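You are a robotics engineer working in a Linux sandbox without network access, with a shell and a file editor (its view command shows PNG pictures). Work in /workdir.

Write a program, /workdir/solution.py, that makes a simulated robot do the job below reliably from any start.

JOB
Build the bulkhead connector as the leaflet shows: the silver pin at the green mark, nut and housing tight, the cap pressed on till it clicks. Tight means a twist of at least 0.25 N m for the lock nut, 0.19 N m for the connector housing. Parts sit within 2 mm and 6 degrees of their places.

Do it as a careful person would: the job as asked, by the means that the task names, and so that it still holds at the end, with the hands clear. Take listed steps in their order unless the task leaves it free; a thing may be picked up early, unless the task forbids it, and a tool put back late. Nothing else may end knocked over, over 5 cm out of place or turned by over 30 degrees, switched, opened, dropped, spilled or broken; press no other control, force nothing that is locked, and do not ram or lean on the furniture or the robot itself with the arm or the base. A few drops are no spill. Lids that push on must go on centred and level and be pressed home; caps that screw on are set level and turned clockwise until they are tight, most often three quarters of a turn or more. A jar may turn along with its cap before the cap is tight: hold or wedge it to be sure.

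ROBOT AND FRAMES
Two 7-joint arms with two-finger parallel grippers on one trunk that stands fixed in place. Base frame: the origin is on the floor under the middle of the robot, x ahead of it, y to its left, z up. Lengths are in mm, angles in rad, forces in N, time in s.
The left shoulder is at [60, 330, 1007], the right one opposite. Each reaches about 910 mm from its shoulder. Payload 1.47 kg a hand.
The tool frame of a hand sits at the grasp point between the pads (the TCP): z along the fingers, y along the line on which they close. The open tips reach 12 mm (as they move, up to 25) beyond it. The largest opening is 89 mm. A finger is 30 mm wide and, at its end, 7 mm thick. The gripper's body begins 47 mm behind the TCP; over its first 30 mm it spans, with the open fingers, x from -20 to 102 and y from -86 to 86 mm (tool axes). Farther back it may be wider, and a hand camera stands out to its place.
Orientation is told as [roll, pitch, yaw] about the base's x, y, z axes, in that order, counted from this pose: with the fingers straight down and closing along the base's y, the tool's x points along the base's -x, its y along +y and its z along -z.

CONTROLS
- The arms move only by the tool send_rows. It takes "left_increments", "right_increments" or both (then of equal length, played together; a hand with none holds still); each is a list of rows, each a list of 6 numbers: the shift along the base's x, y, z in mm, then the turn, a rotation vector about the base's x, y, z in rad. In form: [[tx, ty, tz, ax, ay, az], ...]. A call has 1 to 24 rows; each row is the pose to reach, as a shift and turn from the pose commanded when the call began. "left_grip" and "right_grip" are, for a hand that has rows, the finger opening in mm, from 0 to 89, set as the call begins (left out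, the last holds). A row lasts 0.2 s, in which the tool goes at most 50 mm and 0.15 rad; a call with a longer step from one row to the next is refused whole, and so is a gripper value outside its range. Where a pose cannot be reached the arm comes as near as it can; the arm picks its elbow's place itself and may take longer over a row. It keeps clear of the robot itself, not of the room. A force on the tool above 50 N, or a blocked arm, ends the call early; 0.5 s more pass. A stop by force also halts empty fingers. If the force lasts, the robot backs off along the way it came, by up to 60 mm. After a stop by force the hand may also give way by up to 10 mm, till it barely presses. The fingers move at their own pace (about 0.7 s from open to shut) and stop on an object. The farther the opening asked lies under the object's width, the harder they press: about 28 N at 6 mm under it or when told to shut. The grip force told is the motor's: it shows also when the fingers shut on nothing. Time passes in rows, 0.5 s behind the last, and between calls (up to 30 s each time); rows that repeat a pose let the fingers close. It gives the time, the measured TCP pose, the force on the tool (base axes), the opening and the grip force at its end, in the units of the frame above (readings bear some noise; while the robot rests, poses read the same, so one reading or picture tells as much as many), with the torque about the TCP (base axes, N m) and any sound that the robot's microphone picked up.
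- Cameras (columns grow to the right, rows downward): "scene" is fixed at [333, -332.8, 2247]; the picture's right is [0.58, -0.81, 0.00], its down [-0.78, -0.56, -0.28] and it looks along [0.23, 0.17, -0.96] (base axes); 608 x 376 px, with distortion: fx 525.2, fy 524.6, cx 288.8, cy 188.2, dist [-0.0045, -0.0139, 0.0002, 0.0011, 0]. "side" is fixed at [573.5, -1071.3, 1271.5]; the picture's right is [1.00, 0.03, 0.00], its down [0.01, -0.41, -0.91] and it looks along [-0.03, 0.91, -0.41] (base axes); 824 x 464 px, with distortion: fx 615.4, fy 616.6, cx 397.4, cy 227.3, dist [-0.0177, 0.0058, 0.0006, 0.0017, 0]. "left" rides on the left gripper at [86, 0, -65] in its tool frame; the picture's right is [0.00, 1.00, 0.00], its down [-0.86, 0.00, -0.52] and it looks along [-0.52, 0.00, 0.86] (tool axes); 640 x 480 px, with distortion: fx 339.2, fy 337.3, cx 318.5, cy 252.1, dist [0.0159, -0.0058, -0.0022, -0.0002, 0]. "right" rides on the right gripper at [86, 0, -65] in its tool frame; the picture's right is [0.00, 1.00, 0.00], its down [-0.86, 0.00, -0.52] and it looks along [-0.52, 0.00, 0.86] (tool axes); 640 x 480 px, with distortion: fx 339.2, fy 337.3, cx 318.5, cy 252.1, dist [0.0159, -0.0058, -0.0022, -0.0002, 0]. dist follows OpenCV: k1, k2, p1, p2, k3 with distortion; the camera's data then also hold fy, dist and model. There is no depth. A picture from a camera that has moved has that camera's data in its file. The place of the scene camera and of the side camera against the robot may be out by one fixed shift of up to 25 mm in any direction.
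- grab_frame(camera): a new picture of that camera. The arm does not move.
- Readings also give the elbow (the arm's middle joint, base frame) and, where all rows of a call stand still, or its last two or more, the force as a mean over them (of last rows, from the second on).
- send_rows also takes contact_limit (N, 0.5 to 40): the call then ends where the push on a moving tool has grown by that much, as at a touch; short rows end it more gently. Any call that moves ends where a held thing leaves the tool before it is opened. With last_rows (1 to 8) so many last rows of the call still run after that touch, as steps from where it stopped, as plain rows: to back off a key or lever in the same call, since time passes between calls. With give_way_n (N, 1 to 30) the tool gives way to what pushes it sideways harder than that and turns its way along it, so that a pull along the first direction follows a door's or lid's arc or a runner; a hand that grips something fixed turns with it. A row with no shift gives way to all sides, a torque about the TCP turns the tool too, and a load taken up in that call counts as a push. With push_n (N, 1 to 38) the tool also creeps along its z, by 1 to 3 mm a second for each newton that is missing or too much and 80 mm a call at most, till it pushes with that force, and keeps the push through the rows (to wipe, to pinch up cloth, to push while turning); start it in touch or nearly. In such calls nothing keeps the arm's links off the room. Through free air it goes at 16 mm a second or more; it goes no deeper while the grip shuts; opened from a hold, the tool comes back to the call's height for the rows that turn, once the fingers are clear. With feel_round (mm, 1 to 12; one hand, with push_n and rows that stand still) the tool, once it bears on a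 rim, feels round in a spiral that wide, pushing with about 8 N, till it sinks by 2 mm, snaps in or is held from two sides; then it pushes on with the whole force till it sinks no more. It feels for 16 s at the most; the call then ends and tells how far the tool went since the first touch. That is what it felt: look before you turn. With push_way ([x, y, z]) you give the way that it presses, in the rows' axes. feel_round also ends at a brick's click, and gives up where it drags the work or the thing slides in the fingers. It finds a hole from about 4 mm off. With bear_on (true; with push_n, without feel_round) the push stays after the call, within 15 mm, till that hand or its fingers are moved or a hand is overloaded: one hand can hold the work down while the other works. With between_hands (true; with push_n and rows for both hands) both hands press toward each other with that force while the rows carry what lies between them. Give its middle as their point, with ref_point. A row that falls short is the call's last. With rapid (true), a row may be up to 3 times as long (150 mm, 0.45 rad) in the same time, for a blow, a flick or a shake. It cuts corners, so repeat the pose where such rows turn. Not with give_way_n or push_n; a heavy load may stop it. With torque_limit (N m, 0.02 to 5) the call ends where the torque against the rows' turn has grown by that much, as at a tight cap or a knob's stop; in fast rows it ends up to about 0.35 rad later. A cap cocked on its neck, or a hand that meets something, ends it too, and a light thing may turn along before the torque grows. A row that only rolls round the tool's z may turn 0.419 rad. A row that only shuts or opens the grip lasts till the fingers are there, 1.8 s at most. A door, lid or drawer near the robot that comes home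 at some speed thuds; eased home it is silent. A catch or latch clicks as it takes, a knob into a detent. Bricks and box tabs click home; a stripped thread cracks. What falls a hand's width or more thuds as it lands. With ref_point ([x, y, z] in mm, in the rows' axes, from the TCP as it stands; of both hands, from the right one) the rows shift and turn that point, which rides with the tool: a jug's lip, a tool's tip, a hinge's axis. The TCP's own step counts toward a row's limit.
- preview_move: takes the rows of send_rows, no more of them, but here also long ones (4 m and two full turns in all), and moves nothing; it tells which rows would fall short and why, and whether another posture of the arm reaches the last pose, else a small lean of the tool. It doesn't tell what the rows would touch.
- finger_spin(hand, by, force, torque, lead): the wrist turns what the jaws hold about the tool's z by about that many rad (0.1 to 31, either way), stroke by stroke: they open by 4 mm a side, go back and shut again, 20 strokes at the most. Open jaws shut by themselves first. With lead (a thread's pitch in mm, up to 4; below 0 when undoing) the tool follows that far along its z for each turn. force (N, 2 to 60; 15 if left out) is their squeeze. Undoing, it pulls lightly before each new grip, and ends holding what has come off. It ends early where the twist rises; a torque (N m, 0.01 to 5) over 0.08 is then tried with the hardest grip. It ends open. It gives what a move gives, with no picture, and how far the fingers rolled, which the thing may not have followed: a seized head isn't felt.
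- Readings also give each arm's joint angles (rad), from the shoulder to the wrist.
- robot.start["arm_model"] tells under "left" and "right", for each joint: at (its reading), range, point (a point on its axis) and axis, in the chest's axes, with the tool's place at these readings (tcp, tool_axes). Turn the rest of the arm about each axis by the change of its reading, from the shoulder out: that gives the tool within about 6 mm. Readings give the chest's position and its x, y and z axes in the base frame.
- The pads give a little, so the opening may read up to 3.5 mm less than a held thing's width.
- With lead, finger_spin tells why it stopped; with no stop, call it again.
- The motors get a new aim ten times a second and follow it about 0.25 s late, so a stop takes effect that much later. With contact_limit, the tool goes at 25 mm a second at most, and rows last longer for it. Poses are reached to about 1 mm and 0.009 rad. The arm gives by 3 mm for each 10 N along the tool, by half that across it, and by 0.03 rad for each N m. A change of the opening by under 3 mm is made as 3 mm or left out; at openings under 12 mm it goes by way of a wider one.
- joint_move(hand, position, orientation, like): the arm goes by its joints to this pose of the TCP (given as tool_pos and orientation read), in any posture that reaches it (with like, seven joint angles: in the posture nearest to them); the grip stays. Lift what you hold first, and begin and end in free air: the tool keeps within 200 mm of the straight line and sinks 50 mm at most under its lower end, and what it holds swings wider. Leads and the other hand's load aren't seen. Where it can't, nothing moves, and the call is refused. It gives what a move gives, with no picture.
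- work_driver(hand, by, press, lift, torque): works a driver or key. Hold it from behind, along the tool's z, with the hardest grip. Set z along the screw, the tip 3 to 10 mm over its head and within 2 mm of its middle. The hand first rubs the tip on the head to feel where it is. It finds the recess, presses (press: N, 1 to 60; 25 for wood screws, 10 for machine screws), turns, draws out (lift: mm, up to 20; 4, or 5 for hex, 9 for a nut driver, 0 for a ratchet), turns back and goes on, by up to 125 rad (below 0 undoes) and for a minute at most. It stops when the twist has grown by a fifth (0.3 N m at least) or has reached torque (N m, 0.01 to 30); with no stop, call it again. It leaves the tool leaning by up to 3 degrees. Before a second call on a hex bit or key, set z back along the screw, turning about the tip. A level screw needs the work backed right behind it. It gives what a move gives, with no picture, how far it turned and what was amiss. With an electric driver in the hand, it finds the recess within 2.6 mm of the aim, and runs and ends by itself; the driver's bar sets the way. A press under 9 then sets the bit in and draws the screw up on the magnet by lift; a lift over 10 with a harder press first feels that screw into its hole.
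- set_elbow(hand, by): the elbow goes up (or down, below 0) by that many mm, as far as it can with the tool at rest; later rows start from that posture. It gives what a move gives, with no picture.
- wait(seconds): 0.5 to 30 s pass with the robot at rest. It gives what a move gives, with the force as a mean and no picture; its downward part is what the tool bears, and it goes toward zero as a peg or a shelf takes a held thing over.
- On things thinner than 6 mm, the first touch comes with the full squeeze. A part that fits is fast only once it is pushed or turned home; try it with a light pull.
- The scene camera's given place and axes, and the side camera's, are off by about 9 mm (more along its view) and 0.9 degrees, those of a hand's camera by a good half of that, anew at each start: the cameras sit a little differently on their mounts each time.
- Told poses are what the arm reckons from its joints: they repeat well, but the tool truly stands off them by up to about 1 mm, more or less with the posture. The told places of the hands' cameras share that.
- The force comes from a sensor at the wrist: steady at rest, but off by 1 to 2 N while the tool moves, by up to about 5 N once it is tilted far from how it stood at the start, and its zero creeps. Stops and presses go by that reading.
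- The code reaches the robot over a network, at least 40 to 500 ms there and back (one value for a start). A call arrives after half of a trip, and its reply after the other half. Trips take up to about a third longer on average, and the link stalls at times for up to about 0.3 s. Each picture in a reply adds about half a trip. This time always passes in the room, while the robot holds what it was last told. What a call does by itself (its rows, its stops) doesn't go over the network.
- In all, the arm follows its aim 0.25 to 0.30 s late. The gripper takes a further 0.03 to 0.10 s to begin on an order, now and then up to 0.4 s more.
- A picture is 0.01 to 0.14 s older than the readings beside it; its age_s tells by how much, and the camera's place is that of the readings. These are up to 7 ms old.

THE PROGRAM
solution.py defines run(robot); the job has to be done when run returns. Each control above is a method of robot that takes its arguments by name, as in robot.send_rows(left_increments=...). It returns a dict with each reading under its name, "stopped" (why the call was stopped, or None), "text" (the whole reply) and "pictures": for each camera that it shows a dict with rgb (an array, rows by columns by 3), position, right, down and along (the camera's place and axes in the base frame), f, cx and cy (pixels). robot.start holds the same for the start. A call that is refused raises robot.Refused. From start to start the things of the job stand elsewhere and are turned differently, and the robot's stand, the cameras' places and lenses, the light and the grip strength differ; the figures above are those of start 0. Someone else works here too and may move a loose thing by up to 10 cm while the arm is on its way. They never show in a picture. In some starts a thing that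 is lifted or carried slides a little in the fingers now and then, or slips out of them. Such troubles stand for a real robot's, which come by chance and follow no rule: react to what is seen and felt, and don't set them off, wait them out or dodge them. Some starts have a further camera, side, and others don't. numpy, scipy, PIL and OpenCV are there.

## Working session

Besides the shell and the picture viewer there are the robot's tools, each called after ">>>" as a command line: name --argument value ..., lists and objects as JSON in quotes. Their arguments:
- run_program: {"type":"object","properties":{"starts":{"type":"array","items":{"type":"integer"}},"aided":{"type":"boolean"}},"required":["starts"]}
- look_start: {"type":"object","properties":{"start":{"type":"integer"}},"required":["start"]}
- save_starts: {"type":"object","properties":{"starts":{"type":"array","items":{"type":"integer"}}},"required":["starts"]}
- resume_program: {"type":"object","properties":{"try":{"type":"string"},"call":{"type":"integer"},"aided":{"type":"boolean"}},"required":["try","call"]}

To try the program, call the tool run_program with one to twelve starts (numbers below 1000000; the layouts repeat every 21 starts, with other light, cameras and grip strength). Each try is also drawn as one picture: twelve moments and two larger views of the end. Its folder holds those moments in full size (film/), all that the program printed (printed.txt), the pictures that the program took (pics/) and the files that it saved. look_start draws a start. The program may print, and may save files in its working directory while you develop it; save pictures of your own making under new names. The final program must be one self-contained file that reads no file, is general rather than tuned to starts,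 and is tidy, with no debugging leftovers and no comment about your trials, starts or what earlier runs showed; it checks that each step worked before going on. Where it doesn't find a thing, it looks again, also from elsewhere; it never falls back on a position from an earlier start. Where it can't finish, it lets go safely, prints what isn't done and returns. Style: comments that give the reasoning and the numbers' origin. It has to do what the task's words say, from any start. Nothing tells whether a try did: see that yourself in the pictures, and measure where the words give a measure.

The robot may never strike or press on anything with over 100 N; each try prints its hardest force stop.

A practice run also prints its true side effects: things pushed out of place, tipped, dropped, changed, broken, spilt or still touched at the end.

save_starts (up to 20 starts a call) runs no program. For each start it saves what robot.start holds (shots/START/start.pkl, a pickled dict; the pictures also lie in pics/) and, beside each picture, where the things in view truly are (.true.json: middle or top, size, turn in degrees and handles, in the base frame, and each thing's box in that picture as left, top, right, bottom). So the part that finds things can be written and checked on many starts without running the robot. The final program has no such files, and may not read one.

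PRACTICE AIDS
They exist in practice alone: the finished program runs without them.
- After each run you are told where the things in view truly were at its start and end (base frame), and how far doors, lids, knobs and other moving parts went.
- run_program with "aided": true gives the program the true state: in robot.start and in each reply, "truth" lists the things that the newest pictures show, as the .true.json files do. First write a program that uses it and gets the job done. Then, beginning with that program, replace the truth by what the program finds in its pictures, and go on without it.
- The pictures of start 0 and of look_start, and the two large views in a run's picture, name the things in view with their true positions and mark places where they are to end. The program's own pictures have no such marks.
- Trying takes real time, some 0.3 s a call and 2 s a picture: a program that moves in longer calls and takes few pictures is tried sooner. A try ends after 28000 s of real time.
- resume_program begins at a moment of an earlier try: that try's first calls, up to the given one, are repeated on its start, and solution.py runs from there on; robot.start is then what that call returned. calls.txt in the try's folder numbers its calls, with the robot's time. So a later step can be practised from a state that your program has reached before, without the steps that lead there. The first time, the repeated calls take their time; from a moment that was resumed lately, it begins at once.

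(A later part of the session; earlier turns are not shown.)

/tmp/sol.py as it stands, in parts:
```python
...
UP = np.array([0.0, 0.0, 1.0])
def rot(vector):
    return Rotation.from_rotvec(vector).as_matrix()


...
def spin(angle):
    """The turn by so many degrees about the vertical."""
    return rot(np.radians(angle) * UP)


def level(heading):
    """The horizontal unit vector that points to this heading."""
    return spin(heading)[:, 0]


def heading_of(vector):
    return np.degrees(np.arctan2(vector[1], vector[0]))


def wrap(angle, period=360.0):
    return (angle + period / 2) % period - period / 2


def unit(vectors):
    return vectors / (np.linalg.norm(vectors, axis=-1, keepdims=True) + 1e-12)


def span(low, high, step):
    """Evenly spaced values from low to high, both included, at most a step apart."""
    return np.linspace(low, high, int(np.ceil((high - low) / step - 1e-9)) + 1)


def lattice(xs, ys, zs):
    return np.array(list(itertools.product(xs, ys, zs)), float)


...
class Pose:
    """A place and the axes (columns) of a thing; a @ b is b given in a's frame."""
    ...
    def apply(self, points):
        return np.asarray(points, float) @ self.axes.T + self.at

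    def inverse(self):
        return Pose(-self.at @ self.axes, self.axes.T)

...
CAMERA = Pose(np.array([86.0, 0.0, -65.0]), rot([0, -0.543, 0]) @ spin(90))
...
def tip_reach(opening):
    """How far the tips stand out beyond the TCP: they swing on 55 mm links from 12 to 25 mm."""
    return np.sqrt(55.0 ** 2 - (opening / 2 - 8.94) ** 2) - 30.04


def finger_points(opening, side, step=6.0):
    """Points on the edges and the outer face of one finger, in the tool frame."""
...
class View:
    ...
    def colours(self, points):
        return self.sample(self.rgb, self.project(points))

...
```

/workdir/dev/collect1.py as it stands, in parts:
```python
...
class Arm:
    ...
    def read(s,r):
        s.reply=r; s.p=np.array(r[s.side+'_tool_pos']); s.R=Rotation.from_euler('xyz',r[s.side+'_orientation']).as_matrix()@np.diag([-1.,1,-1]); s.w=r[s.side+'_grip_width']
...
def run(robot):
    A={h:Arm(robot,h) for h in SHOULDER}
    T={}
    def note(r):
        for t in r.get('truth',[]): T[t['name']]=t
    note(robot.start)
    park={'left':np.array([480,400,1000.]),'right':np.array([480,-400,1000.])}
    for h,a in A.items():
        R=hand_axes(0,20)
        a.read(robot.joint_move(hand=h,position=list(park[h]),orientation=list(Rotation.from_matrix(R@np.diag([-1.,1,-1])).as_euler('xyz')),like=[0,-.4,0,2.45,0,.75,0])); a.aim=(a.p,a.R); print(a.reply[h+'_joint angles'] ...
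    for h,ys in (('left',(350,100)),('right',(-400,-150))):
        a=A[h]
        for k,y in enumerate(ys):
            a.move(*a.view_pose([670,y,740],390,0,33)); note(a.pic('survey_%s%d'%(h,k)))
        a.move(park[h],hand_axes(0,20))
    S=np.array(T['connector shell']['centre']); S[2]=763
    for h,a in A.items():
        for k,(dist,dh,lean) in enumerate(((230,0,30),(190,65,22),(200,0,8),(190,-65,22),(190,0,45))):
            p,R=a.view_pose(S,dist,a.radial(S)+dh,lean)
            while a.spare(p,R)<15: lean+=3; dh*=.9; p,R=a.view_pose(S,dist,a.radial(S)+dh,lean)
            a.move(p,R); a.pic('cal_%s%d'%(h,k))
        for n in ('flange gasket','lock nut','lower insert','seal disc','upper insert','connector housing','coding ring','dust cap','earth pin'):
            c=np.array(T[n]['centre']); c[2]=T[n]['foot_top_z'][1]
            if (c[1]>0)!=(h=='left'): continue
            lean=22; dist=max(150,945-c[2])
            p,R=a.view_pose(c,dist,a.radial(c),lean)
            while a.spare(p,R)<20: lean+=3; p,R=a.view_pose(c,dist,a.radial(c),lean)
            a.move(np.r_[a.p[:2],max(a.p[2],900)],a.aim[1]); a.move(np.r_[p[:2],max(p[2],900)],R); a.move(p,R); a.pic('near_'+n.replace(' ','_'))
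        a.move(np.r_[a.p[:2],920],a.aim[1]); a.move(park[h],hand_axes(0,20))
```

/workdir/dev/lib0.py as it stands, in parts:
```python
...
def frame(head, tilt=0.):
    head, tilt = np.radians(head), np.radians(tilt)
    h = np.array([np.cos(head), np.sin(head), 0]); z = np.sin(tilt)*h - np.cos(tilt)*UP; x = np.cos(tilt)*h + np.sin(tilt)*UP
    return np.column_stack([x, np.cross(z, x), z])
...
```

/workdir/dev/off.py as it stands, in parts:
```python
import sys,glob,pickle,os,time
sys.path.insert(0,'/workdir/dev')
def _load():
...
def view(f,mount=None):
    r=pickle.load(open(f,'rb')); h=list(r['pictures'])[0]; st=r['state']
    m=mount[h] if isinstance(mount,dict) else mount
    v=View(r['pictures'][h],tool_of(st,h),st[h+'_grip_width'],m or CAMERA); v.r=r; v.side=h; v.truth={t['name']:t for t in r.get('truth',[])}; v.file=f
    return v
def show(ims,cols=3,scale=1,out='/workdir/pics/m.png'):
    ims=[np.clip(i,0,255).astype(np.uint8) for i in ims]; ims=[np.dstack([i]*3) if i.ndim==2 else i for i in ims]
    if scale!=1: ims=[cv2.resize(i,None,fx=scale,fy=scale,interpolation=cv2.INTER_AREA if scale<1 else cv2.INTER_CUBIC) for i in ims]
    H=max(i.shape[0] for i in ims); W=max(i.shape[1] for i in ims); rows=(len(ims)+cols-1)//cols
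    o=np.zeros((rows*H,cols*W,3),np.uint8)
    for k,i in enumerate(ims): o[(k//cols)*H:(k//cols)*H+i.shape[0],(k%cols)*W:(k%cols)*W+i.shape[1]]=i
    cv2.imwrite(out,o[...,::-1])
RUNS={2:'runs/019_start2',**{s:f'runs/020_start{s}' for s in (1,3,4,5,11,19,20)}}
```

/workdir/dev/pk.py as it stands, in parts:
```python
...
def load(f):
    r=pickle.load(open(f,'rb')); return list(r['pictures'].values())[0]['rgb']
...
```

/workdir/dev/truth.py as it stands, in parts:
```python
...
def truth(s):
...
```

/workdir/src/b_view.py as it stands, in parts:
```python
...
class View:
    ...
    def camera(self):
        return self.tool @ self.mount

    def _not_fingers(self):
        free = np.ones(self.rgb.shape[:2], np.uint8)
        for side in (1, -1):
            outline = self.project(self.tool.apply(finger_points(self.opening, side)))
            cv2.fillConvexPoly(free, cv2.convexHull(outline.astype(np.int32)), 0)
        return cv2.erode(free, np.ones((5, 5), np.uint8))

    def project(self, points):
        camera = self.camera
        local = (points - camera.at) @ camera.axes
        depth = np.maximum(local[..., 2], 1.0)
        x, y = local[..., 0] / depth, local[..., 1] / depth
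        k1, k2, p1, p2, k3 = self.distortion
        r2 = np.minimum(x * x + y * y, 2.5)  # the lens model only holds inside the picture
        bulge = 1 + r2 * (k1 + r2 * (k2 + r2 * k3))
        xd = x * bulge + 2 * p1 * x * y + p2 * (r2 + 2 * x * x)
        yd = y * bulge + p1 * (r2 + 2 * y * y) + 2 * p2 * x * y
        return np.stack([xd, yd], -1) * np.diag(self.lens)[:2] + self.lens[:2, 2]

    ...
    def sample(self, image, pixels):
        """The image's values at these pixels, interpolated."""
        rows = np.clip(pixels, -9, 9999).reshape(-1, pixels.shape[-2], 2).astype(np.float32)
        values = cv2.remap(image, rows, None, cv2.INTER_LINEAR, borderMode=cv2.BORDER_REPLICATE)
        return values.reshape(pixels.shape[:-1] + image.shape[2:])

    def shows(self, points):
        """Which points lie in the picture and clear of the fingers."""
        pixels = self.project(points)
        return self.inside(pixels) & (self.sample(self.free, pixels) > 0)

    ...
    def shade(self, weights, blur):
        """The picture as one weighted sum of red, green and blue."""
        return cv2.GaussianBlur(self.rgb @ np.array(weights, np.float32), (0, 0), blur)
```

View /workdir/pics/m.png

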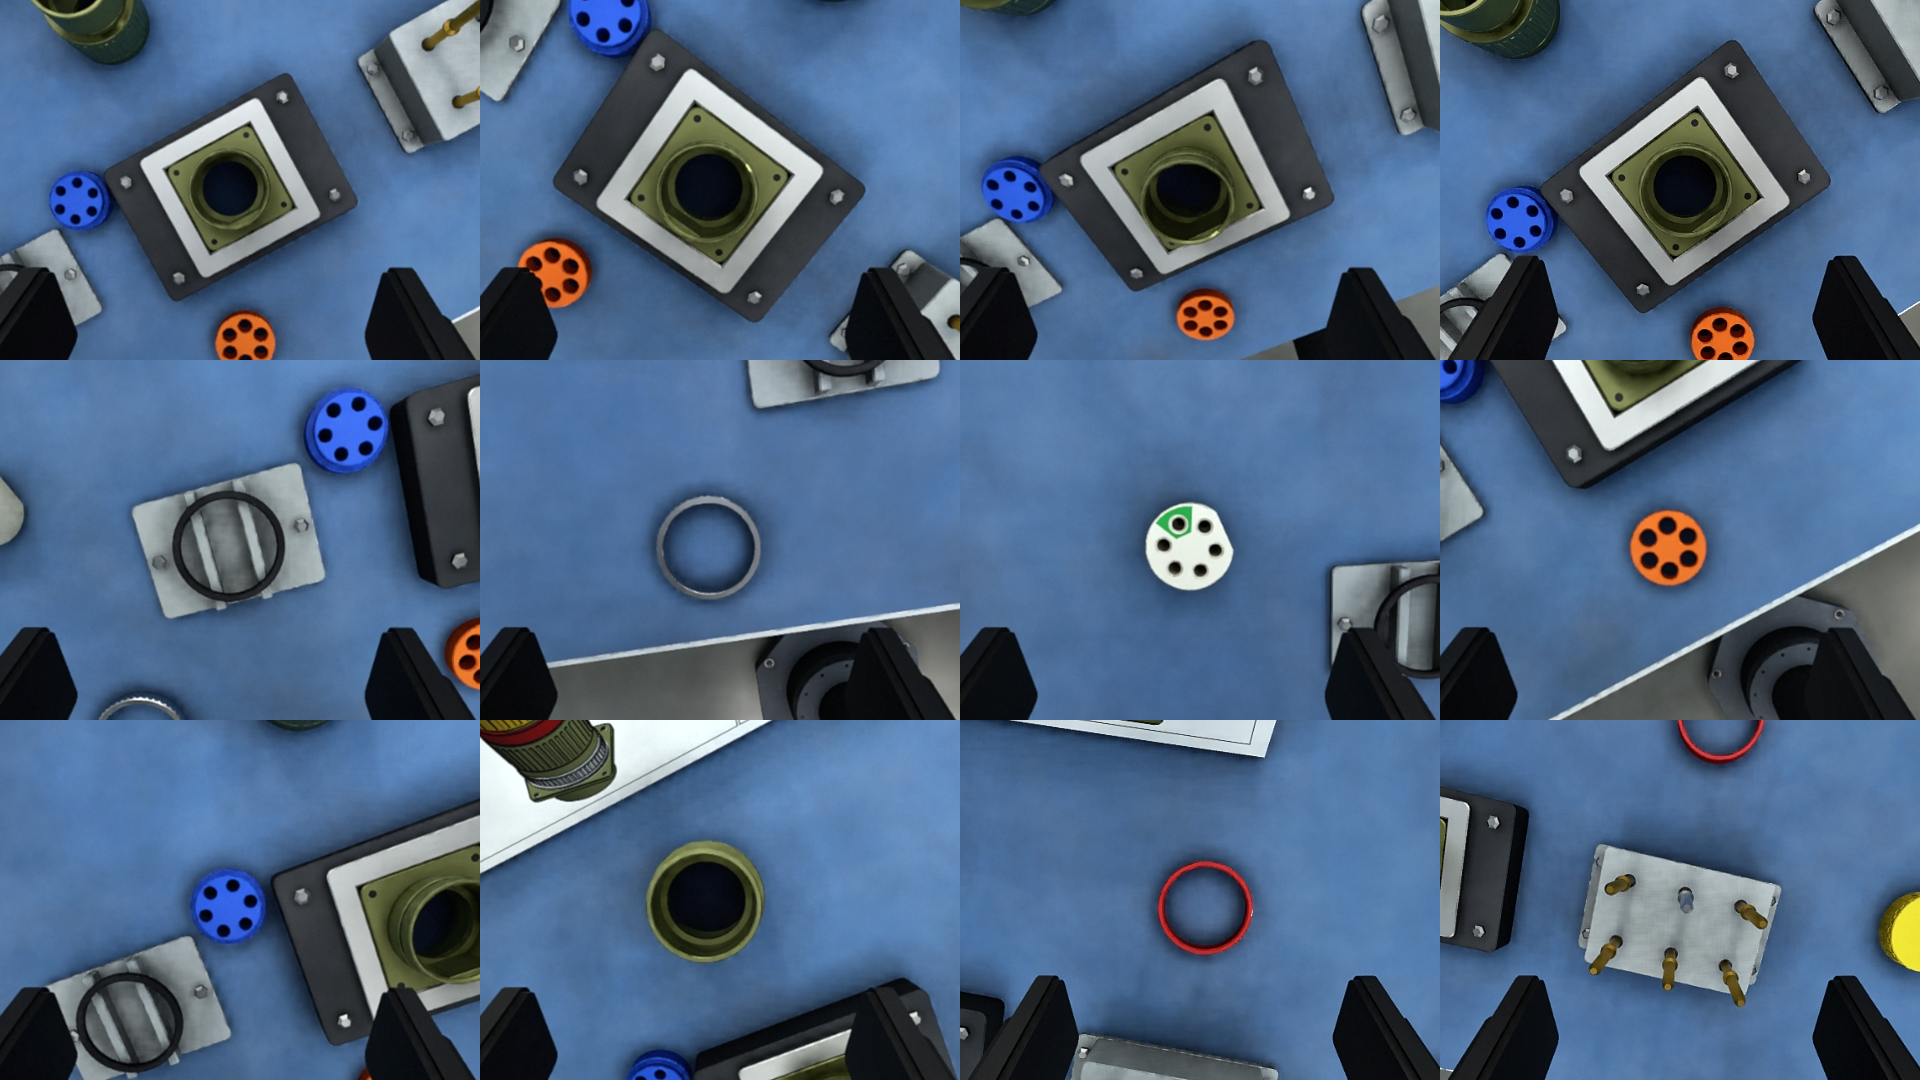

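```bash
cd /workdir && ls runs/0{07,08,13,14,15,16,17,18}_start0/*.pkl | tr '\n' ' '
```

```text
runs/007_start0/a0.pkl runs/007_start0/a1.pkl runs/007_start0/a2.pkl runs/007_start0/a3.pkl runs/007_start0/a4.pkl runs/007_start0/b0.pkl runs/007_start0/b1.pkl runs/007_start0/b2.pkl runs/007_start0/b3.pkl runs/008_start0/a0.pkl runs/008_start0/a1.pkl runs/008_start0/a2.pkl runs/008_start0/a3.pkl runs/008_start0/n4.pkl runs/008_start0/n5.pkl runs/008_start0/n6.pkl runs/013_start0/i0.pkl runs/013_start0/i1.pkl runs/013_start0/i2.pkl runs/013_start0/i2l.pkl runs/013_start0/i3.pkl runs/013_start0/i3l.pkl runs/014_start0/j0.pkl runs/014_start0/j1.pkl runs/014_start0/j2.pkl runs/014_start0/j3.pkl runs/014_start0/p0.pkl runs/014_start0/p1.pkl runs/014_start0/p2.pkl runs/014_start0/p3.pkl runs/014_start0/p4.pkl runs/014_start0/p5.pkl runs/015_start0/q0_0.pkl runs/015_start0/q0_1.pkl runs/015_start0/q0_2.pkl runs/015_start0/q0_3.pkl runs/015_start0/q1_0.pkl runs/015_start0/q1_1.pkl runs/015_start0/q1_2.pkl runs/015_start0/q1_3.pkl runs/015_start0/q2_0.pkl runs/015_start0/q2_1.pkl runs/015_start0/q2_2.pkl runs/015_start0/q2_3.pkl runs/015_start0/q3_0.pkl runs/015_start0/q3_1.pkl runs/015_start0/q3_2.pkl runs/015_start0/q3_3.pkl runs/015_start0/q4_0.pkl runs/015_start0/q4_1.pkl runs/015_start0/q4_2.pkl runs/015_start0/q4_3.pkl runs/015_start0/q9.pkl runs/016_start0/seal0.pkl runs/016_start0/seal1.pkl runs/016_start0/seal2.pkl runs/016_start0/seal3.pkl runs/016_start0/seal4.pkl runs/016_start0/seal5.pkl runs/016_start0/seal6.pkl runs/016_start0/upper0.pkl runs/016_start0/upper1.pkl runs/016_start0/upper2.pkl runs/016_start0/upper3.pkl runs/016_start0/upper4.pkl runs/016_start0/upper5.pkl runs/016_start0/upper6.pkl runs/017_start0/h0.pkl runs/017_start0/h1.pkl runs/017_start0/h2.pkl runs/017_start0/h3.pkl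 runs/017_start0/h4.pkl runs/017_start0/h5.pkl runs/017_start0/hside.pkl runs/018_start0/cap0.pkl runs/018_start0/cap1.pkl runs/018_start0/cap2.pkl runs/018_start0/cap3.pkl runs/018_start0/cap4.pkl runs/018_start0/cap5.pkl runs/018_start0/cap6.pkl runs/018_start0/coding0.pkl runs/018_start0/coding1.pkl runs/018_start0/coding2.pkl runs/018_start0/coding3.pkl runs/018_start0/coding4.pkl runs/018_start0/coding5.pkl runs/018_start0/coding6.pkl runs/018_start0/end.pkl 
```

```bash
cd /workdir && cat > /tmp/a.py <<'E'
import sys; sys.path.insert(0,'/workdir/dev')
from off import *
ims=[]
for n in '007/a2 007/a3 008/n4 008/n5 013/i1 013/i2 014/j3 014/p2 014/p3 015/q2_2 015/q9 016/seal3 016/seal6 016/upper3 016/upper6 017/h2 017/h5 018/coding3 018/coding6 018/cap3'.split():
    a,b=n.split('/'); v=view(f'runs/{a}_start0/{b}.pkl'); im=v.rgb[110:440,120:520].copy(); cv2.putText(im,n,(5,20),0,.6,(255,255,0),2); ims.append(im)
show(ims,5,1)
E
python /tmp/a.py
```

```text
(no output)
```

View /workdir/pics/m.png

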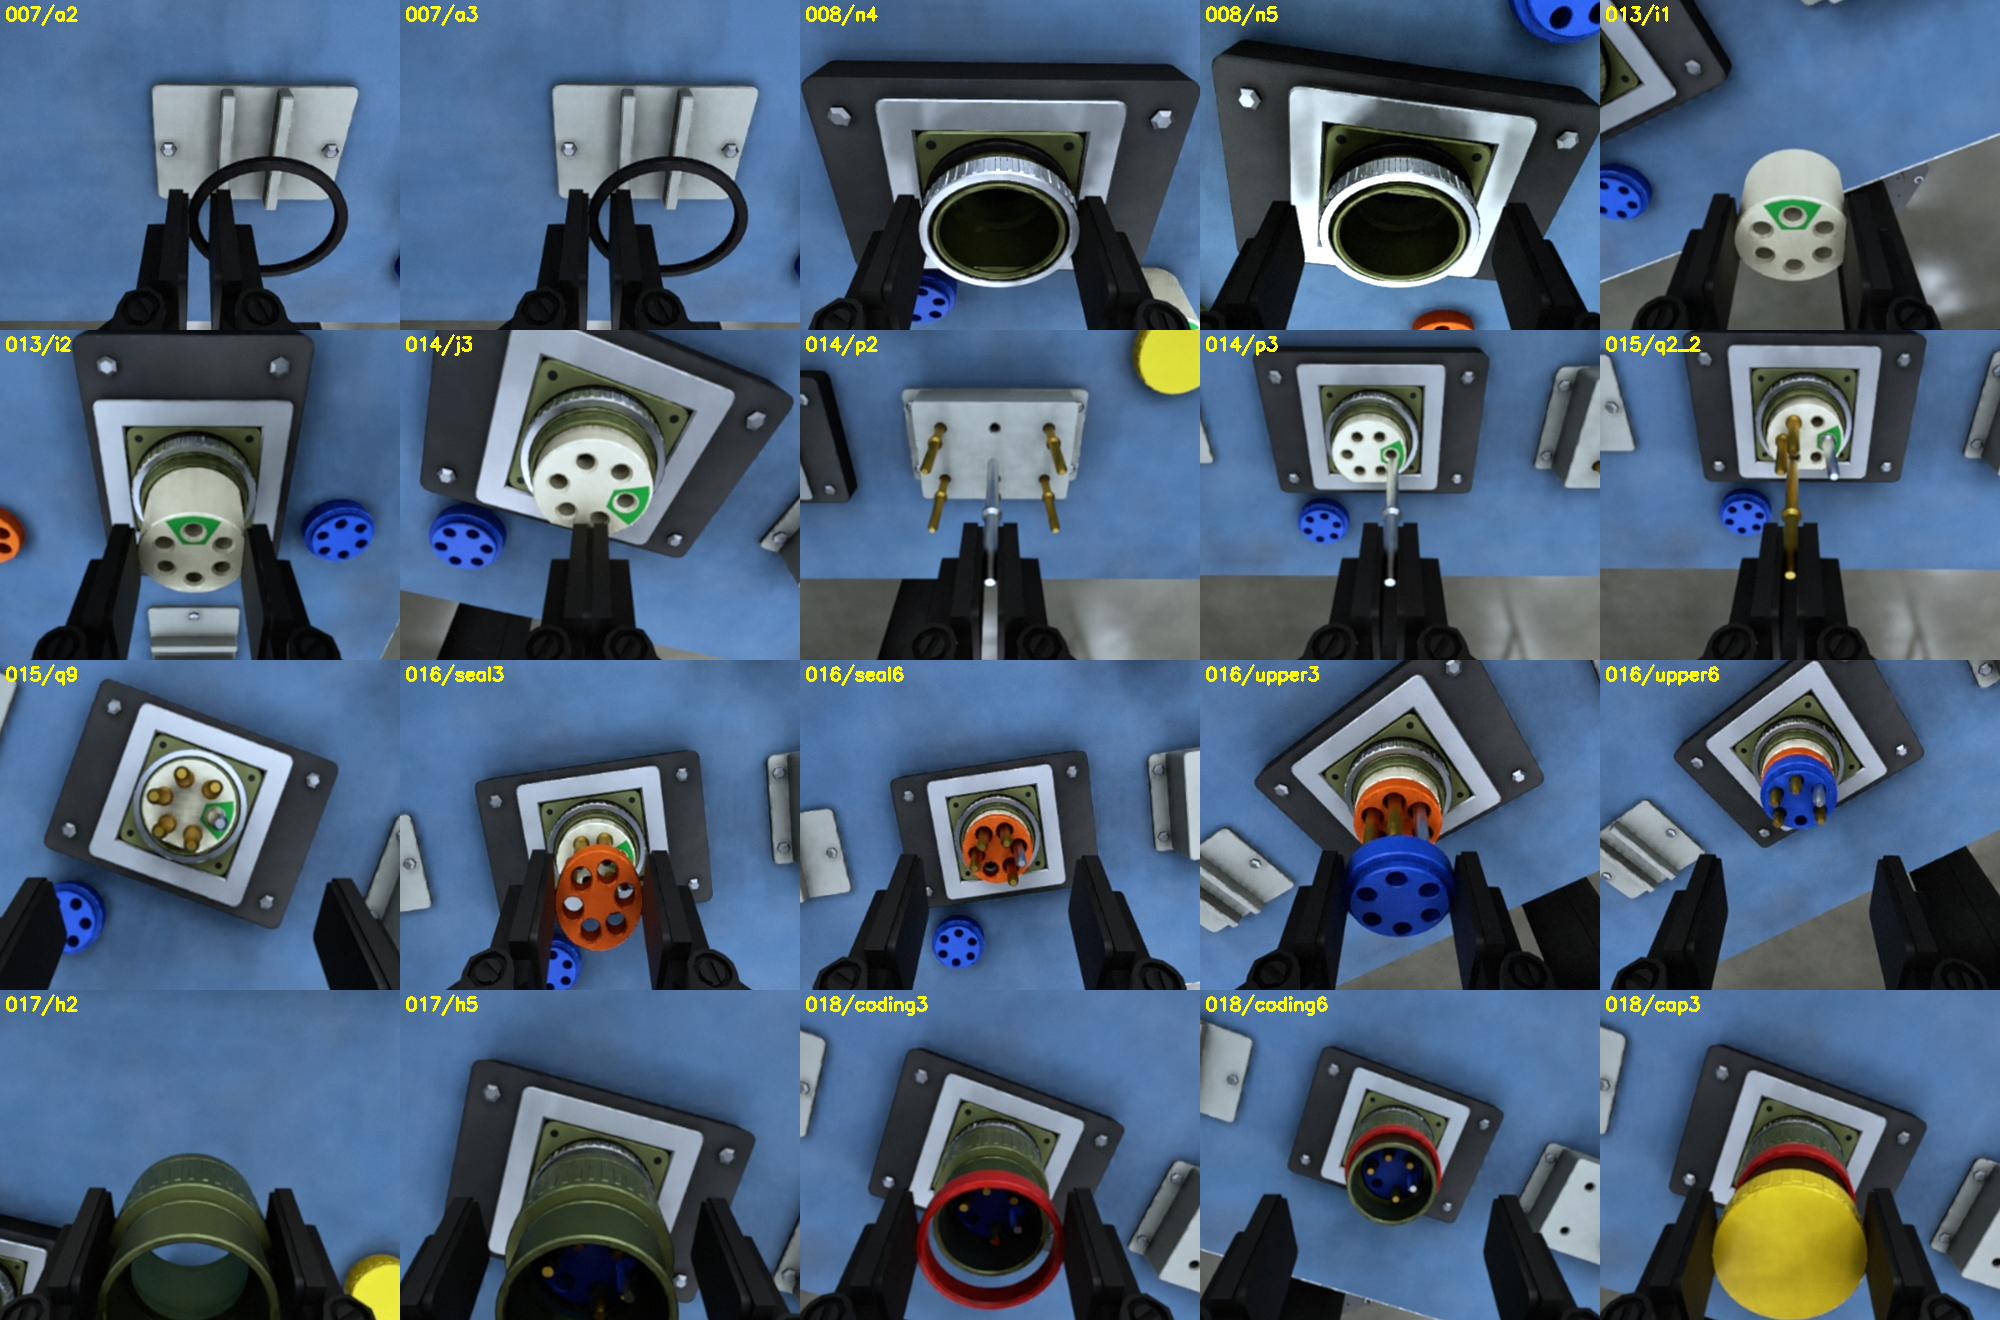

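```bash
cd /workdir && cat > /tmp/edit.py <<'E'
import re
s=open('/workdir/src/b_view.py').read()
old=s[s.index("    def _not_fingers(self):"):s.index("    def project(self")]
new='''    def _not_fingers(self):
        free = np.ones(self.rgb.shape[:2], np.uint8)
        for side in (1, -1):
            points = finger_points(self.opening, side)
            backs = tip_reach(self.opening) - points[:, 2]
            for back in range(0, 60, 6):
                outline = self.project(self.tool.apply(points[np.abs(backs - back - 3) < 4]))
                cv2.fillConvexPoly(free, cv2.convexHull(outline.astype(np.int32)), 0)
        return cv2.erode(free, np.ones((5, 5), np.uint8))

'''
open('/workdir/src/b_view.py','w').write(s.replace(old,new))
E
python /tmp/edit.py
cat > src/c_fit.py <<'E'


# ---------------------------------------------------------------------------------------------
# Fitting known shapes to pictures
# ---------------------------------------------------------------------------------------------
# An edge is an array with one row per sample: its place, the direction across the edge (from
# the side where the shape's shade is high to the side where it is low) and the direction along it.

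def circle(radius, height, inward=False, centre=(0, 0)):
    count = max(12, int(2.5 * radius))
    out = np.array([level(a) for a in np.arange(count) * 360 / count])
    return np.hstack([np.r_[centre, height] + radius * out, -out if inward else out, np.cross(UP, out)])


def line(start, end, across, step=2.5):
    start, end = np.array(start, float), np.array(end, float)
    return np.array([np.r_[start + share * (end - start), across, unit(end - start)]
                     for share in span(0, 1, step / np.linalg.norm(end - start))])


def rectangle(half_x, half_y, height, inward=False, corner=6.0):
    """Four sides without their rounded corners."""
    sides = []
    for heading, out, half in zip((0, 90, 180, 270), [half_x, half_y] * 2, [half_y, half_x] * 2):
        middle, reach = out * level(heading) + height * UP, (half - corner) * level(heading + 90)
        sides.append(line(middle - reach, middle + reach, level(heading + 180 * inward)))
    return np.vstack(sides)


@dataclass
class Shape:
    """How a thing looks, in its own frame."""
    shade: tuple  # weights of red, green and blue that make it stand out
    contrast: float  # the usual fall of that shade across its edges
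    marks: list = ()  # edges on its upper faces
    tubes: list = ()  # (inner radius, outer radius, low, high): these give its silhouette
    flat: float = np.inf  # a key flat cuts it off this far toward -y

    def edges(self, eye):
        """The edges that can be seen from this place."""
        found = [edge[~self._hidden(edge, eye, False)] for edge in self.marks]
        for inner, outer, low, high in self.tubes:
            rims = [circle(outer, z) for z in (low, high)]
            rims += [circle(inner, z, inward=True) for z in (low, high) if inner]
            if np.hypot(*eye[:2]) > outer:
                turn = np.degrees(np.arccos(outer / np.hypot(*eye[:2])))
                rims += [line(outer * out + low * UP, outer * out + high * UP, out)
                         for out in (level(heading_of(eye) + turn), level(heading_of(eye) - turn))]
            found += [edge[~self._hidden(edge, eye, True)] for edge in rims]
        found = np.vstack(found)
        return found[found[:, 1] > -self.flat]

    def _hidden(self, edge, eye, backed):
        """Where the thing itself lies in front of the edge's outer side or, if backed, behind it."""
        points = edge[:, :3] + 0.2 * edge[:, 3:6] + (0 if backed else 0.1) * UP
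        hidden = np.zeros(len(points), bool)
        for inner, outer, low, high in self.tubes:
            share = (span(low, high, 0.5)[:, None] - points[:, 2]) / (eye[2] - points[:, 2] + 1e-9)
            radii = np.linalg.norm(points[:, :2] + share[..., None] * (eye - points)[:, :2], axis=-1)
            hidden |= np.any((radii > inner) & (radii < outer) & (backed | (share > 0)), axis=0)
        return hidden


def seen_edges(view, shape, pose):
    edges = shape.edges(pose.inverse().apply(view.camera.at))
    return edges[view.shows(pose.apply(edges[:, :3]))] if len(edges) else edges


def best_pose(view, shape, poses, width=1.2):
    """Of poses near the first, the one at which the shade falls across most of the edges."""
    edges = seen_edges(view, shape, poses[0])
    if len(edges) < 10:
        return poses[0]
    image = view.shade(shape.shade, 1.0)
    ats, axes = np.array([p.at for p in poses]), np.array([p.axes for p in poses])
    high, low = (view.sample(image, view.project(
        ats[:, None] + (edges[:, :3] + side * width * edges[:, 3:6]) @ axes.transpose(0, 2, 1)))
        for side in (-1, 1))
    return poses[np.argmax(np.tanh((high - low) / shape.contrast).mean(axis=1))]


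class Trace:
    """Where a shape's edges really run in one picture, sought within reach pixels of a pose."""

    def __init__(self, view, shape, pose, reach):
        edges = seen_edges(view, shape, pose)
        self.view, self.expected = view, len(edges)
        if not len(edges):
            self.points, self.pixels, self.normals = np.zeros((0, 3)), np.zeros((0, 2)), np.zeros((0, 2))
            return
        pixels, across, along = (view.project(pose.apply(edges[:, :3] + nudge))
                                 for nudge in (0, 0.1 * edges[:, 3:6], 0.1 * edges[:, 6:]))
        normals = unit(along - pixels)[:, ::-1] * [1, -1]
        normals *= np.sign(np.sum(normals * (across - pixels), axis=1, keepdims=True))
        steps = span(-reach - 2, reach + 2, 0.25)
        profile = view.sample(view.shade(shape.shade, 0.7), pixels[:, None] + steps[:, None] * normals[:, None])
        fall, steps = profile[:, :-8] - profile[:, 8:], steps[4:-4]
        peak = np.argmax(fall, axis=1)
        height = fall.max(axis=1)
        weight = np.maximum(fall - 0.6 * height[:, None], 0) * (np.abs(steps - steps[peak, None]) < 1.6)
        offset = weight @ steps / (weight.sum(axis=1) + 1e-9)
        good = (height > 0.25 * shape.contrast) & (np.abs(steps[peak]) <= reach)
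        self.points, self.normals = edges[good, :3], normals[good]
        self.pixels = (pixels + offset[:, None] * normals)[good]

    def misses(self, pose):
        """How many pixels each traced point lies off the shape's edge at this pose."""
        return np.sum((self.view.project(pose.apply(self.points)) - self.pixels) * self.normals, axis=1)

    def support(self, pose):
        """The share of the expected edge points that the picture bears out."""
        return np.sum(np.abs(self.misses(pose)) < 1.0) / max(self.expected, 20)


def adjust(misses, slack):
    """The values, each held near zero by its slack, that make the misses (pixels) least."""
    slack = np.array(slack, float)

    def residuals(scaled):
        # Stray edges must not pull: a miss counts less and less beyond half a pixel.
        off = misses(scaled * slack) / 0.5
        return np.r_[np.sign(off) * np.sqrt(np.log1p(off ** 2)), scaled]

    return least_squares(residuals, np.zeros(len(slack)), x_scale="jac", max_nfev=25).x * slack


def nudged(pose, change, frame=np.eye(3), pivot=np.zeros(3)):
    """The pose shifted (mm) and turned (degrees) about a point of its own, along a frame's axes."""
    axes = rot(frame @ np.radians(change[3:])) @ pose.axes
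    return Pose(pose.apply(pivot) + frame @ change[:3] - axes @ pivot, axes)


def fit(views, shape, pose, slack, frame=np.eye(3), pivot=np.zeros(3), reaches=(4, 2, 1.5)):
    """The pose refined on the pictures' edges, and its support."""
    start, change = pose, np.zeros(6)
    for reach in reaches:
        traces = [Trace(view, shape, pose, reach) for view in views]
        change = change + adjust(lambda step: np.concatenate(
            [trace.misses(nudged(start, change + step, frame, pivot)) for trace in traces]), slack)
        pose = nudged(start, change, frame, pivot)
    return pose, np.mean([trace.support(pose) for trace in traces])
E
cat > /tmp/a.py <<'E'
import sys; sys.path.insert(0,'/workdir/dev')
from off import *
PLATE=Shape((0,0,1),80,[rectangle(44,44,0),rectangle(32,32,0,inward=True)],[])
out={}
for s in RUNS:
  for h in ('left','right'):
    t0=time.time()
    V=[view(f'{RUNS[s]}/survey_{h}1.pkl')]+[view(f'{RUNS[s]}/cal_{h}{k}.pkl') for k in range(5)]
    S=np.array(V[1].truth['connector shell']['centre']); S[2]=763
    poses=[]
    for v in V:
        g=[Pose(S)]+[Pose(S+d) for d in lattice(span(-16,16,2),span(-16,16,2),[0])]
        p=best_pose(v,PLATE,g,3); p,q=fit([v],PLATE,p,[5,5,10,1,1,2]); poses.append(p)
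    tr=[Trace(v,PLATE,p,2) for v,p in zip(V,poses)]
    def misses(x,grow=True):
        m=nudged(CAMERA,x[:6]); P=nudged(Pose(S),np.r_[x[6:9],0,0,x[9]])
        r=[]
        for t in tr:
            t.view.mount=m
            big=np.abs(t.points).max(1)>40
            pts=t.points*np.where(big,1+x[10]/44,1+x[11]/32)[:,None]
            r.append(np.sum((t.view.project(P.apply(pts))-t.pixels)*t.normals,1))
        return np.concatenate(r)
    sl=np.array([10]*3+[1]*3+[10]*3+[2,1,1.]); x=least_squares(lambda u:np.r_[misses(u*sl),u*.5],np.zeros(12),loss='soft_l1',f_scale=.5).x*sl
    x=x+adjust(lambda d:misses(x+d),sl)
    r=misses(x); print(s,h,x,np.median(abs(r)).round(2),np.round([t.support(nudged(Pose(S),np.r_[x[6:9],0,0,x[9]])) for t in tr],2),round(time.time()-t0,1))
    out[s,h]=x
pickle.dump(out,open('/tmp/cal0.pkl','wb'))
E
python /tmp/a.py
```

```text
2 left [-3.27  5.95 -3.92  0.06  0.12  0.61  0.18  0.42  0.64 -0.74 -0.21  0.33] 0.19 [1.   1.   0.95 0.79 0.98 0.98] 0.4
2 right [  1.48   0.88 -10.8   -0.49  -0.67   0.49  -0.01   0.36   0.6   -0.4   -0.06   0.27] 0.16 [0.99 1.   1.   0.96 1.   1.  ] 0.5
1 left [-5.14 -0.53  2.78  0.23  1.01  0.07  0.2  -0.09  1.21 -0.17 -0.11  0.43] 0.13 [1.   1.   0.95 0.92 0.95 0.83] 0.4
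1 right [ 0.59 -5.13 -0.86  0.42 -0.01  0.43  0.19 -0.01  0.06  0.28 -0.03  0.36] 0.18 [1.   1.   0.99 0.86 0.99 0.83] 0.4
3 left [-5.53  6.08  7.77  0.39 -0.23 -0.15  0.57  0.35  1.03  0.39  0.02  0.43] 0.11 [1.   1.   0.47 0.78 0.95 0.41] 0.4
3 right [-0.18 -1.18 -3.8   0.33  0.09  0.26  0.59 -0.76  0.68  0.   -0.29  0.3 ] 0.14 [0.97 1.   1.   0.94 0.98 0.85] 0.4
4 left [ 4.09  0.68 -6.28  0.06 -0.11 -0.94  0.46 -0.51  1.64  0.32 -0.15  0.3 ] 0.15 [1.   1.   0.99 0.61 1.   0.98] 0.4
4 right [ 4.34 -4.87 -8.4  -0.04  0.21 -0.55 -0.01  0.05  0.36  0.46  0.22  0.42] 0.14 [1.   1.   0.99 0.94 0.99 0.94] 0.4
5 left [ 2.71  3.8  -3.8  -0.43  0.32 -1.28  0.34 -0.14  0.41  0.75  0.26  0.53] 0.14 [1.   0.98 0.85 0.84 0.86 0.72] 0.4
5 right [ 5.24  6.26 -2.23 -0.61 -0.55  0.32  0.38 -0.66 -0.1  -0.27 -0.18  0.27] 0.15 [0.94 1.   0.97 0.95 0.96 1.  ] 0.4
11 left [  6.06   0.87 -10.84   0.09  -0.11   0.25  -0.37   0.35   0.68  -0.36   0.05   0.46] 0.15 [1.   0.95 0.99 0.93 0.98 0.94] 0.4
11 right [-4.95  4.62  4.81  0.05  0.03 -0.57 -0.21  1.75  1.38  0.12 -0.12  0.29] 0.18 [0.97 1.   1.   0.92 0.97 0.91] 0.4
19 left [ 4.53  2.07 -2.05  0.47 -0.15 -0.9  -0.25 -0.59  0.35  1.02  0.16  0.45] 0.13 [1.   0.9  0.96 0.93 0.93 0.97] 0.4
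19 right [ 2.21  1.79 -1.05 -0.09  0.38 -0.56 -0.21 -0.08  0.39  0.1  -0.07  0.37] 0.14 [0.94 1.   1.   0.94 0.99 1.  ] 0.4
20 left [-0.6   2.92  1.39  0.39 -0.02 -0.12  0.2   0.27  0.47  0.13 -0.1   0.33] 0.15 [0.95 1.   1.   0.94 1.   0.95] 0.4
20 right [ 2.75 -2.59 -6.12 -0.12 -0.16 -0.01 -0.05  0.41  0.35  0.    0.3   0.53] 0.17 [1.   0.87 0.77 0.77 0.87 0.82] 0.4
```

```bash
cd /workdir && cat >> dev/off.py <<'E'
def mounts(s):
    c=pickle.load(open('/workdir/dev/cal0.pkl','rb')); return {h:nudged(CAMERA,c[s,h][:6]) for h in ('left','right')}
def overlay(v,items,half=None,scale=4,centre=None):
    """items: (shape,pose). crop round the first"""
    sh,p=items[0]; e=sh.edges(p.inverse().apply(v.camera.at)); px=v.project(p.apply(e[:,:3]))
    c=(px.min(0)+px.max(0))/2 if centre is None else centre
    half=half or int((px.max(0)-px.min(0)).max()/2+12)
    sc=scale if scale<20 else scale/(2*half)
    M=np.array([[sc,0,sc*(half-c[0])],[0,sc,sc*(half-c[1])]])
    n=int(round(2*half*sc))
    im=np.clip(cv2.warpAffine(v.rgb*(0.7+0.3*v.free[...,None]).astype(np.float32),M,(n,n),flags=cv2.INTER_CUBIC),0,255).astype(np.uint8)
    for sh,p in items:
        e=seen_edges(v,sh,p)
        for q in v.project(p.apply(e[:,:3])): cv2.circle(im,tuple(np.round((M[:,:2]@q+M[:,2])*8).astype(int)),8,(255,0,255),-1,cv2.LINE_AA,3)
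    return im
def label(im,t):
    im=np.ascontiguousarray(np.clip(im,0,255).astype(np.uint8))
    for k,l in enumerate(str(t).split('\n')): cv2.putText(im,l,(3,14+15*k),0,.45,(0,0,0),3); cv2.putText(im,l,(3,14+15*k),0,.45,(255,255,0),1)
    return im
E
cp /tmp/cal0.pkl dev/cal0.pkl
cat > /tmp/a.py <<'E'
import sys; sys.path.insert(0,'/workdir/dev')
from off import *
R={'flange gasket':(27,4),'lock nut':(26.8,9),'lower insert':(5,31),'seal disc':(4,9),'upper insert':(4,14),'connector housing':(22.6,60),'coding ring':(25.8,10),'dust cap':(15,15)}
for n,(r,hh) in R.items():
    print(n)
    for s in RUNS:
        M=mounts(s); o=''
        for f in ['near_'+n.replace(' ','_'),'survey_left1','survey_right1']:
            v=view(f'{RUNS[s]}/{f}.pkl',M)
            if n not in v.truth: o+=' '*34; continue
            t=v.truth[n]; P=circle(r,0)[:,:3]+[*t['centre'][:2],t['foot_top_z'][1]]
            if not v.shows(P).all(): o+=' '*34; continue
            c=np.median(v.colours(P),0); o+=f' {c[0]:3.0f} {c[1]:3.0f} {c[2]:3.0f} ({c[0]/c.sum():.2f} {c[1]/c.sum():.2f} {c[2]/c.sum():.2f}) | '
        print('  %2d'%s,o)
E
python /tmp/a.py
```

```text
flange gasket
   2   31  33  37 (0.31 0.32 0.36) |   31  33  36 (0.31 0.33 0.36) |   36  38  42 (0.31 0.33 0.36) | 
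   1   35  38  43 (0.30 0.33 0.37) |   31  33  38 (0.31 0.33 0.37) |   33  36  41 (0.30 0.33 0.37) | 
   3   30  32  36 (0.31 0.33 0.36) |   29  31  36 (0.30 0.33 0.37) |   28  29  33 (0.31 0.33 0.36) | 
   4   32  33  36 (0.32 0.33 0.36) |   32  34  38 (0.31 0.33 0.36) |   37  39  42 (0.31 0.33 0.36) | 
   5   32  34  37 (0.31 0.33 0.36) |   33  34  35 (0.32 0.33 0.34) |                                   
  11   32  34  38 (0.31 0.33 0.36) |   30  32  35 (0.31 0.33 0.36) |                                   
  19   33  34  39 (0.31 0.32 0.37) |   49  52  56 (0.31 0.33 0.36) |                                   
  20   32  34  38 (0.31 0.32 0.37) |   29  32  36 (0.30 0.33 0.37) |   26  28  31 (0.31 0.33 0.36) | 
lock nut
   2  116 126 143 (0.30 0.33 0.37) |   81  96 117 (0.28 0.33 0.40) |  103 116 132 (0.29 0.33 0.38) | 
   1  105 116 129 (0.30 0.33 0.37) |  103 118 136 (0.29 0.33 0.38) |                                   
   3  118 123 127 (0.32 0.33 0.35) |   83  95 108 (0.29 0.33 0.38) |                                   
   4  116 130 147 (0.30 0.33 0.37) |   90 105 124 (0.28 0.33 0.39) |   88 105 128 (0.27 0.33 0.40) | 
   5  120 135 156 (0.29 0.33 0.38) |  111 132 161 (0.28 0.33 0.40) |                                   
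  11  122 134 144 (0.31 0.33 0.36) |  104 119 134 (0.29 0.33 0.37) |  112 125 141 (0.30 0.33 0.37) | 
  19  115 128 146 (0.30 0.33 0.38) |   61  90 127 (0.22 0.32 0.46) |                                   
  20  112 122 138 (0.30 0.33 0.37) |   99 111 128 (0.29 0.33 0.38) |  114 129 148 (0.29 0.33 0.38) | 
lower insert
   2  214 225 223 (0.32 0.34 0.34) |  222 237 237 (0.32 0.34 0.34) |                                   
   1  211 231 237 (0.31 0.34 0.35) |  200 217 230 (0.31 0.34 0.35) |  196 212 224 (0.31 0.34 0.35) | 
   3  234 242 232 (0.33 0.34 0.33) |  234 238 237 (0.33 0.34 0.33) |                                   
   4  224 241 248 (0.31 0.34 0.35) |  190 212 236 (0.30 0.33 0.37) |  202 218 232 (0.31 0.34 0.36) | 
   5  244 262 263 (0.32 0.34 0.34) |  233 253 254 (0.31 0.34 0.34) |  213 231 234 (0.31 0.34 0.35) | 
  11  236 252 248 (0.32 0.34 0.34) |  218 235 239 (0.32 0.34 0.34) |  201 218 222 (0.31 0.34 0.35) | 
  19  195 212 223 (0.31 0.34 0.35) |  198 214 226 (0.31 0.34 0.35) |                                   
  20  229 243 241 (0.32 0.34 0.34) |  228 241 243 (0.32 0.34 0.34) |  238 250 253 (0.32 0.34 0.34) | 
seal disc
   2  206 107  40 (0.58 0.30 0.11) |  211 116  46 (0.57 0.31 0.12) |                                   
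   1  186 112  47 (0.54 0.32 0.14) |  189 114  49 (0.54 0.32 0.14) |                                   
   3  238 119  45 (0.59 0.30 0.11) |  220 114  44 (0.58 0.30 0.12) |                                   
   4  199 114  47 (0.55 0.32 0.13) |  190 111  43 (0.55 0.32 0.12) |                                   
   5  229 120  46 (0.58 0.30 0.12) |  216 116  46 (0.57 0.31 0.12) |  202 109  42 (0.57 0.31 0.12) | 
  11  200 112  45 (0.56 0.31 0.13) |                                                                     
  19  193 114  48 (0.54 0.32 0.14) |  168  99  44 (0.54 0.32 0.14) |                                   
  20  222 110  41 (0.60 0.29 0.11) |  205 105  43 (0.58 0.30 0.12) |  215 112  44 (0.58 0.30 0.12) | 
upper insert
   2   43  87 205 (0.13 0.26 0.61) |   45  92 215 (0.13 0.26 0.61) |                                   
   1   50  96 209 (0.14 0.27 0.59) |   49  95 208 (0.14 0.27 0.59) |                                   
   3   54 101 232 (0.14 0.26 0.60) |   57 101 222 (0.15 0.27 0.58) |   47  93 218 (0.13 0.26 0.61) | 
   4   47  91 212 (0.13 0.26 0.61) |   51  96 211 (0.14 0.27 0.59) |                                   
   5   48  92 219 (0.13 0.26 0.61) |   47  93 225 (0.13 0.26 0.62) |                                   
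  11   43  86 202 (0.13 0.26 0.61) |   46  89 204 (0.14 0.26 0.60) |                                   
  19   49  95 211 (0.14 0.27 0.60) |                                                                     
  20   45  88 210 (0.13 0.26 0.61) |   49  94 216 (0.14 0.26 0.60) |                                   
connector housing
   2   94 105  82 (0.33 0.37 0.29) |   68  80  56 (0.33 0.39 0.27) |   96 111  97 (0.32 0.36 0.32) | 
   1  119 132  97 (0.34 0.38 0.28) |   87 100  73 (0.33 0.38 0.28) |  103 115  92 (0.33 0.37 0.30) | 
   3  115 123  83 (0.36 0.38 0.26) |  105 123  94 (0.33 0.38 0.29) |  102 113  94 (0.33 0.37 0.31) | 
   4   94 109  81 (0.33 0.38 0.29) |   79  91  72 (0.33 0.38 0.30) |   82  93  72 (0.33 0.38 0.29) | 
   5   92 106  81 (0.33 0.38 0.29) |   67  80  60 (0.32 0.39 0.29) |   89 106  95 (0.31 0.37 0.33) | 
  11   95 105  78 (0.34 0.38 0.28) |  100 113  88 (0.33 0.37 0.29) |   85  97  72 (0.34 0.38 0.28) | 
  19                                     79  98  85 (0.30 0.37 0.32) |  103 117 102 (0.32 0.36 0.32) | 
  20  110 121  88 (0.34 0.38 0.28) |                                    109 119  93 (0.34 0.37 0.29) | 
coding ring
   2  161  46  52 (0.62 0.18 0.20) |                                    120  67  88 (0.43 0.24 0.32) | 
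   1  168  48  50 (0.63 0.18 0.19) |                                    123  53  68 (0.50 0.22 0.28) | 
   3  161  46  47 (0.63 0.18 0.19) |  147  56  65 (0.55 0.21 0.24) |  156  56  61 (0.57 0.21 0.22) | 
   4  164  45  48 (0.64 0.17 0.19) |                                    124  50  64 (0.52 0.21 0.27) | 
   5  117  37  42 (0.60 0.19 0.22) |  145  56  66 (0.54 0.21 0.25) |  107  61  81 (0.43 0.24 0.32) | 
  11  150  48  50 (0.61 0.19 0.20) |  154  71  86 (0.50 0.23 0.28) |  123  60  69 (0.49 0.24 0.27) | 
  19  163  44  47 (0.64 0.17 0.19) |  107  45  57 (0.51 0.22 0.27) |                                   
  20  178  43  46 (0.67 0.16 0.17) |  154  51  60 (0.58 0.19 0.23) |  139  43  50 (0.60 0.18 0.22) | 
dust cap
   2  207 202  56 (0.44 0.43 0.12) |                                                                     
   1  193 196  63 (0.43 0.43 0.14) |                                    193 196  65 (0.42 0.43 0.14) | 
   3  231 219  51 (0.46 0.44 0.10) |                                    231 222  57 (0.45 0.44 0.11) | 
   4  187 191  57 (0.43 0.44 0.13) |                                    198 202  63 (0.43 0.44 0.14) | 
   5  237 231  61 (0.45 0.44 0.12) |  228 231  72 (0.43 0.43 0.14) |  224 226  79 (0.42 0.43 0.15) | 
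  11  200 200  60 (0.43 0.44 0.13) |                                    208 212  71 (0.42 0.43 0.14) | 
  19  195 202  68 (0.42 0.43 0.15) |  198 204  81 (0.41 0.42 0.17) |  186 194  89 (0.40 0.41 0.19) | 
  20  227 224  59 (0.45 0.44 0.12) |                                    226 223  65 (0.44 0.43 0.13) | 
```

```bash
cd /workdir && cat > /tmp/shapes.py <<'E'
def holes(radius,height): return [circle(radius,height,True,12.4*level(a)[:2]) for a in range(0,360,60)]
SH={
'flange gasket':Shape((-.5,-.5,0),60,[],[(25,29,0,4)]),
'lock nut':Shape((1,0,-.3),35,[circle(24.8,9,True)],[(0,28.5,0,9)]),
'lower insert':Shape((0,1,0),80,holes(3.6,31),[(0,21,0,31)],flat=18.5),
'seal disc':Shape((1,0,-.6),100,holes(4.5,9),[(0,20.6,0,9)]),
'upper insert':Shape((-.5,-.5,1),60,holes(3.3,14),[(0,20.6,0,10),(0,17.3,10,14)]),
'connector housing':Shape((.5,.5,-1),45,[circle(23.7,60),circle(21.5,60,True)],[(0,28,0,36),(0,23.7,36,60)]),
'coding ring':Shape((1,-1,0),90,[],[(24.25,27.5,0,10)]),
'dust cap':Shape((.5,.5,-1),120,[],[(0,27.5,0,15)]),
}
E
cat > /tmp/a.py <<'E'
import sys; sys.path.insert(0,'/workdir/dev')
from off import *
exec(open('/tmp/shapes.py').read())
ims=[]
for s,fs in ((3,['near']),(1,['near']),(20,['near'])):
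  M=mounts(s)
  for n,sh in SH.items():
    v=view(f'{RUNS[s]}/near_'+n.replace(' ','_')+'.pkl',M); t=v.truth[n]
    c=np.array([*t['centre'][:2],t['foot_top_z'][0]])
    g=[Pose(c+d,spin(a)) for d in [np.zeros(3),*lattice(span(-4,4,1),span(-4,4,1),[0])] for a in ([t['yaw']+(0 if n=='lower insert' else k) for k in (0,-10,10,20,30,40)] if len(sh.marks)==6 else [0])]
    p=best_pose(v,sh,g); p,q=fit([v],sh,p,[3,3,.01,.01,.01,5])
    ims.append(label(overlay(v,[(sh,p)],scale=320),f'{(p.at-c)[:2]} {wrap(p.yaw-t["yaw"]):.1f} q{q:.2f}'))
show(ims,6)
E
python /tmp/a.py
```

```text
(no output)
```

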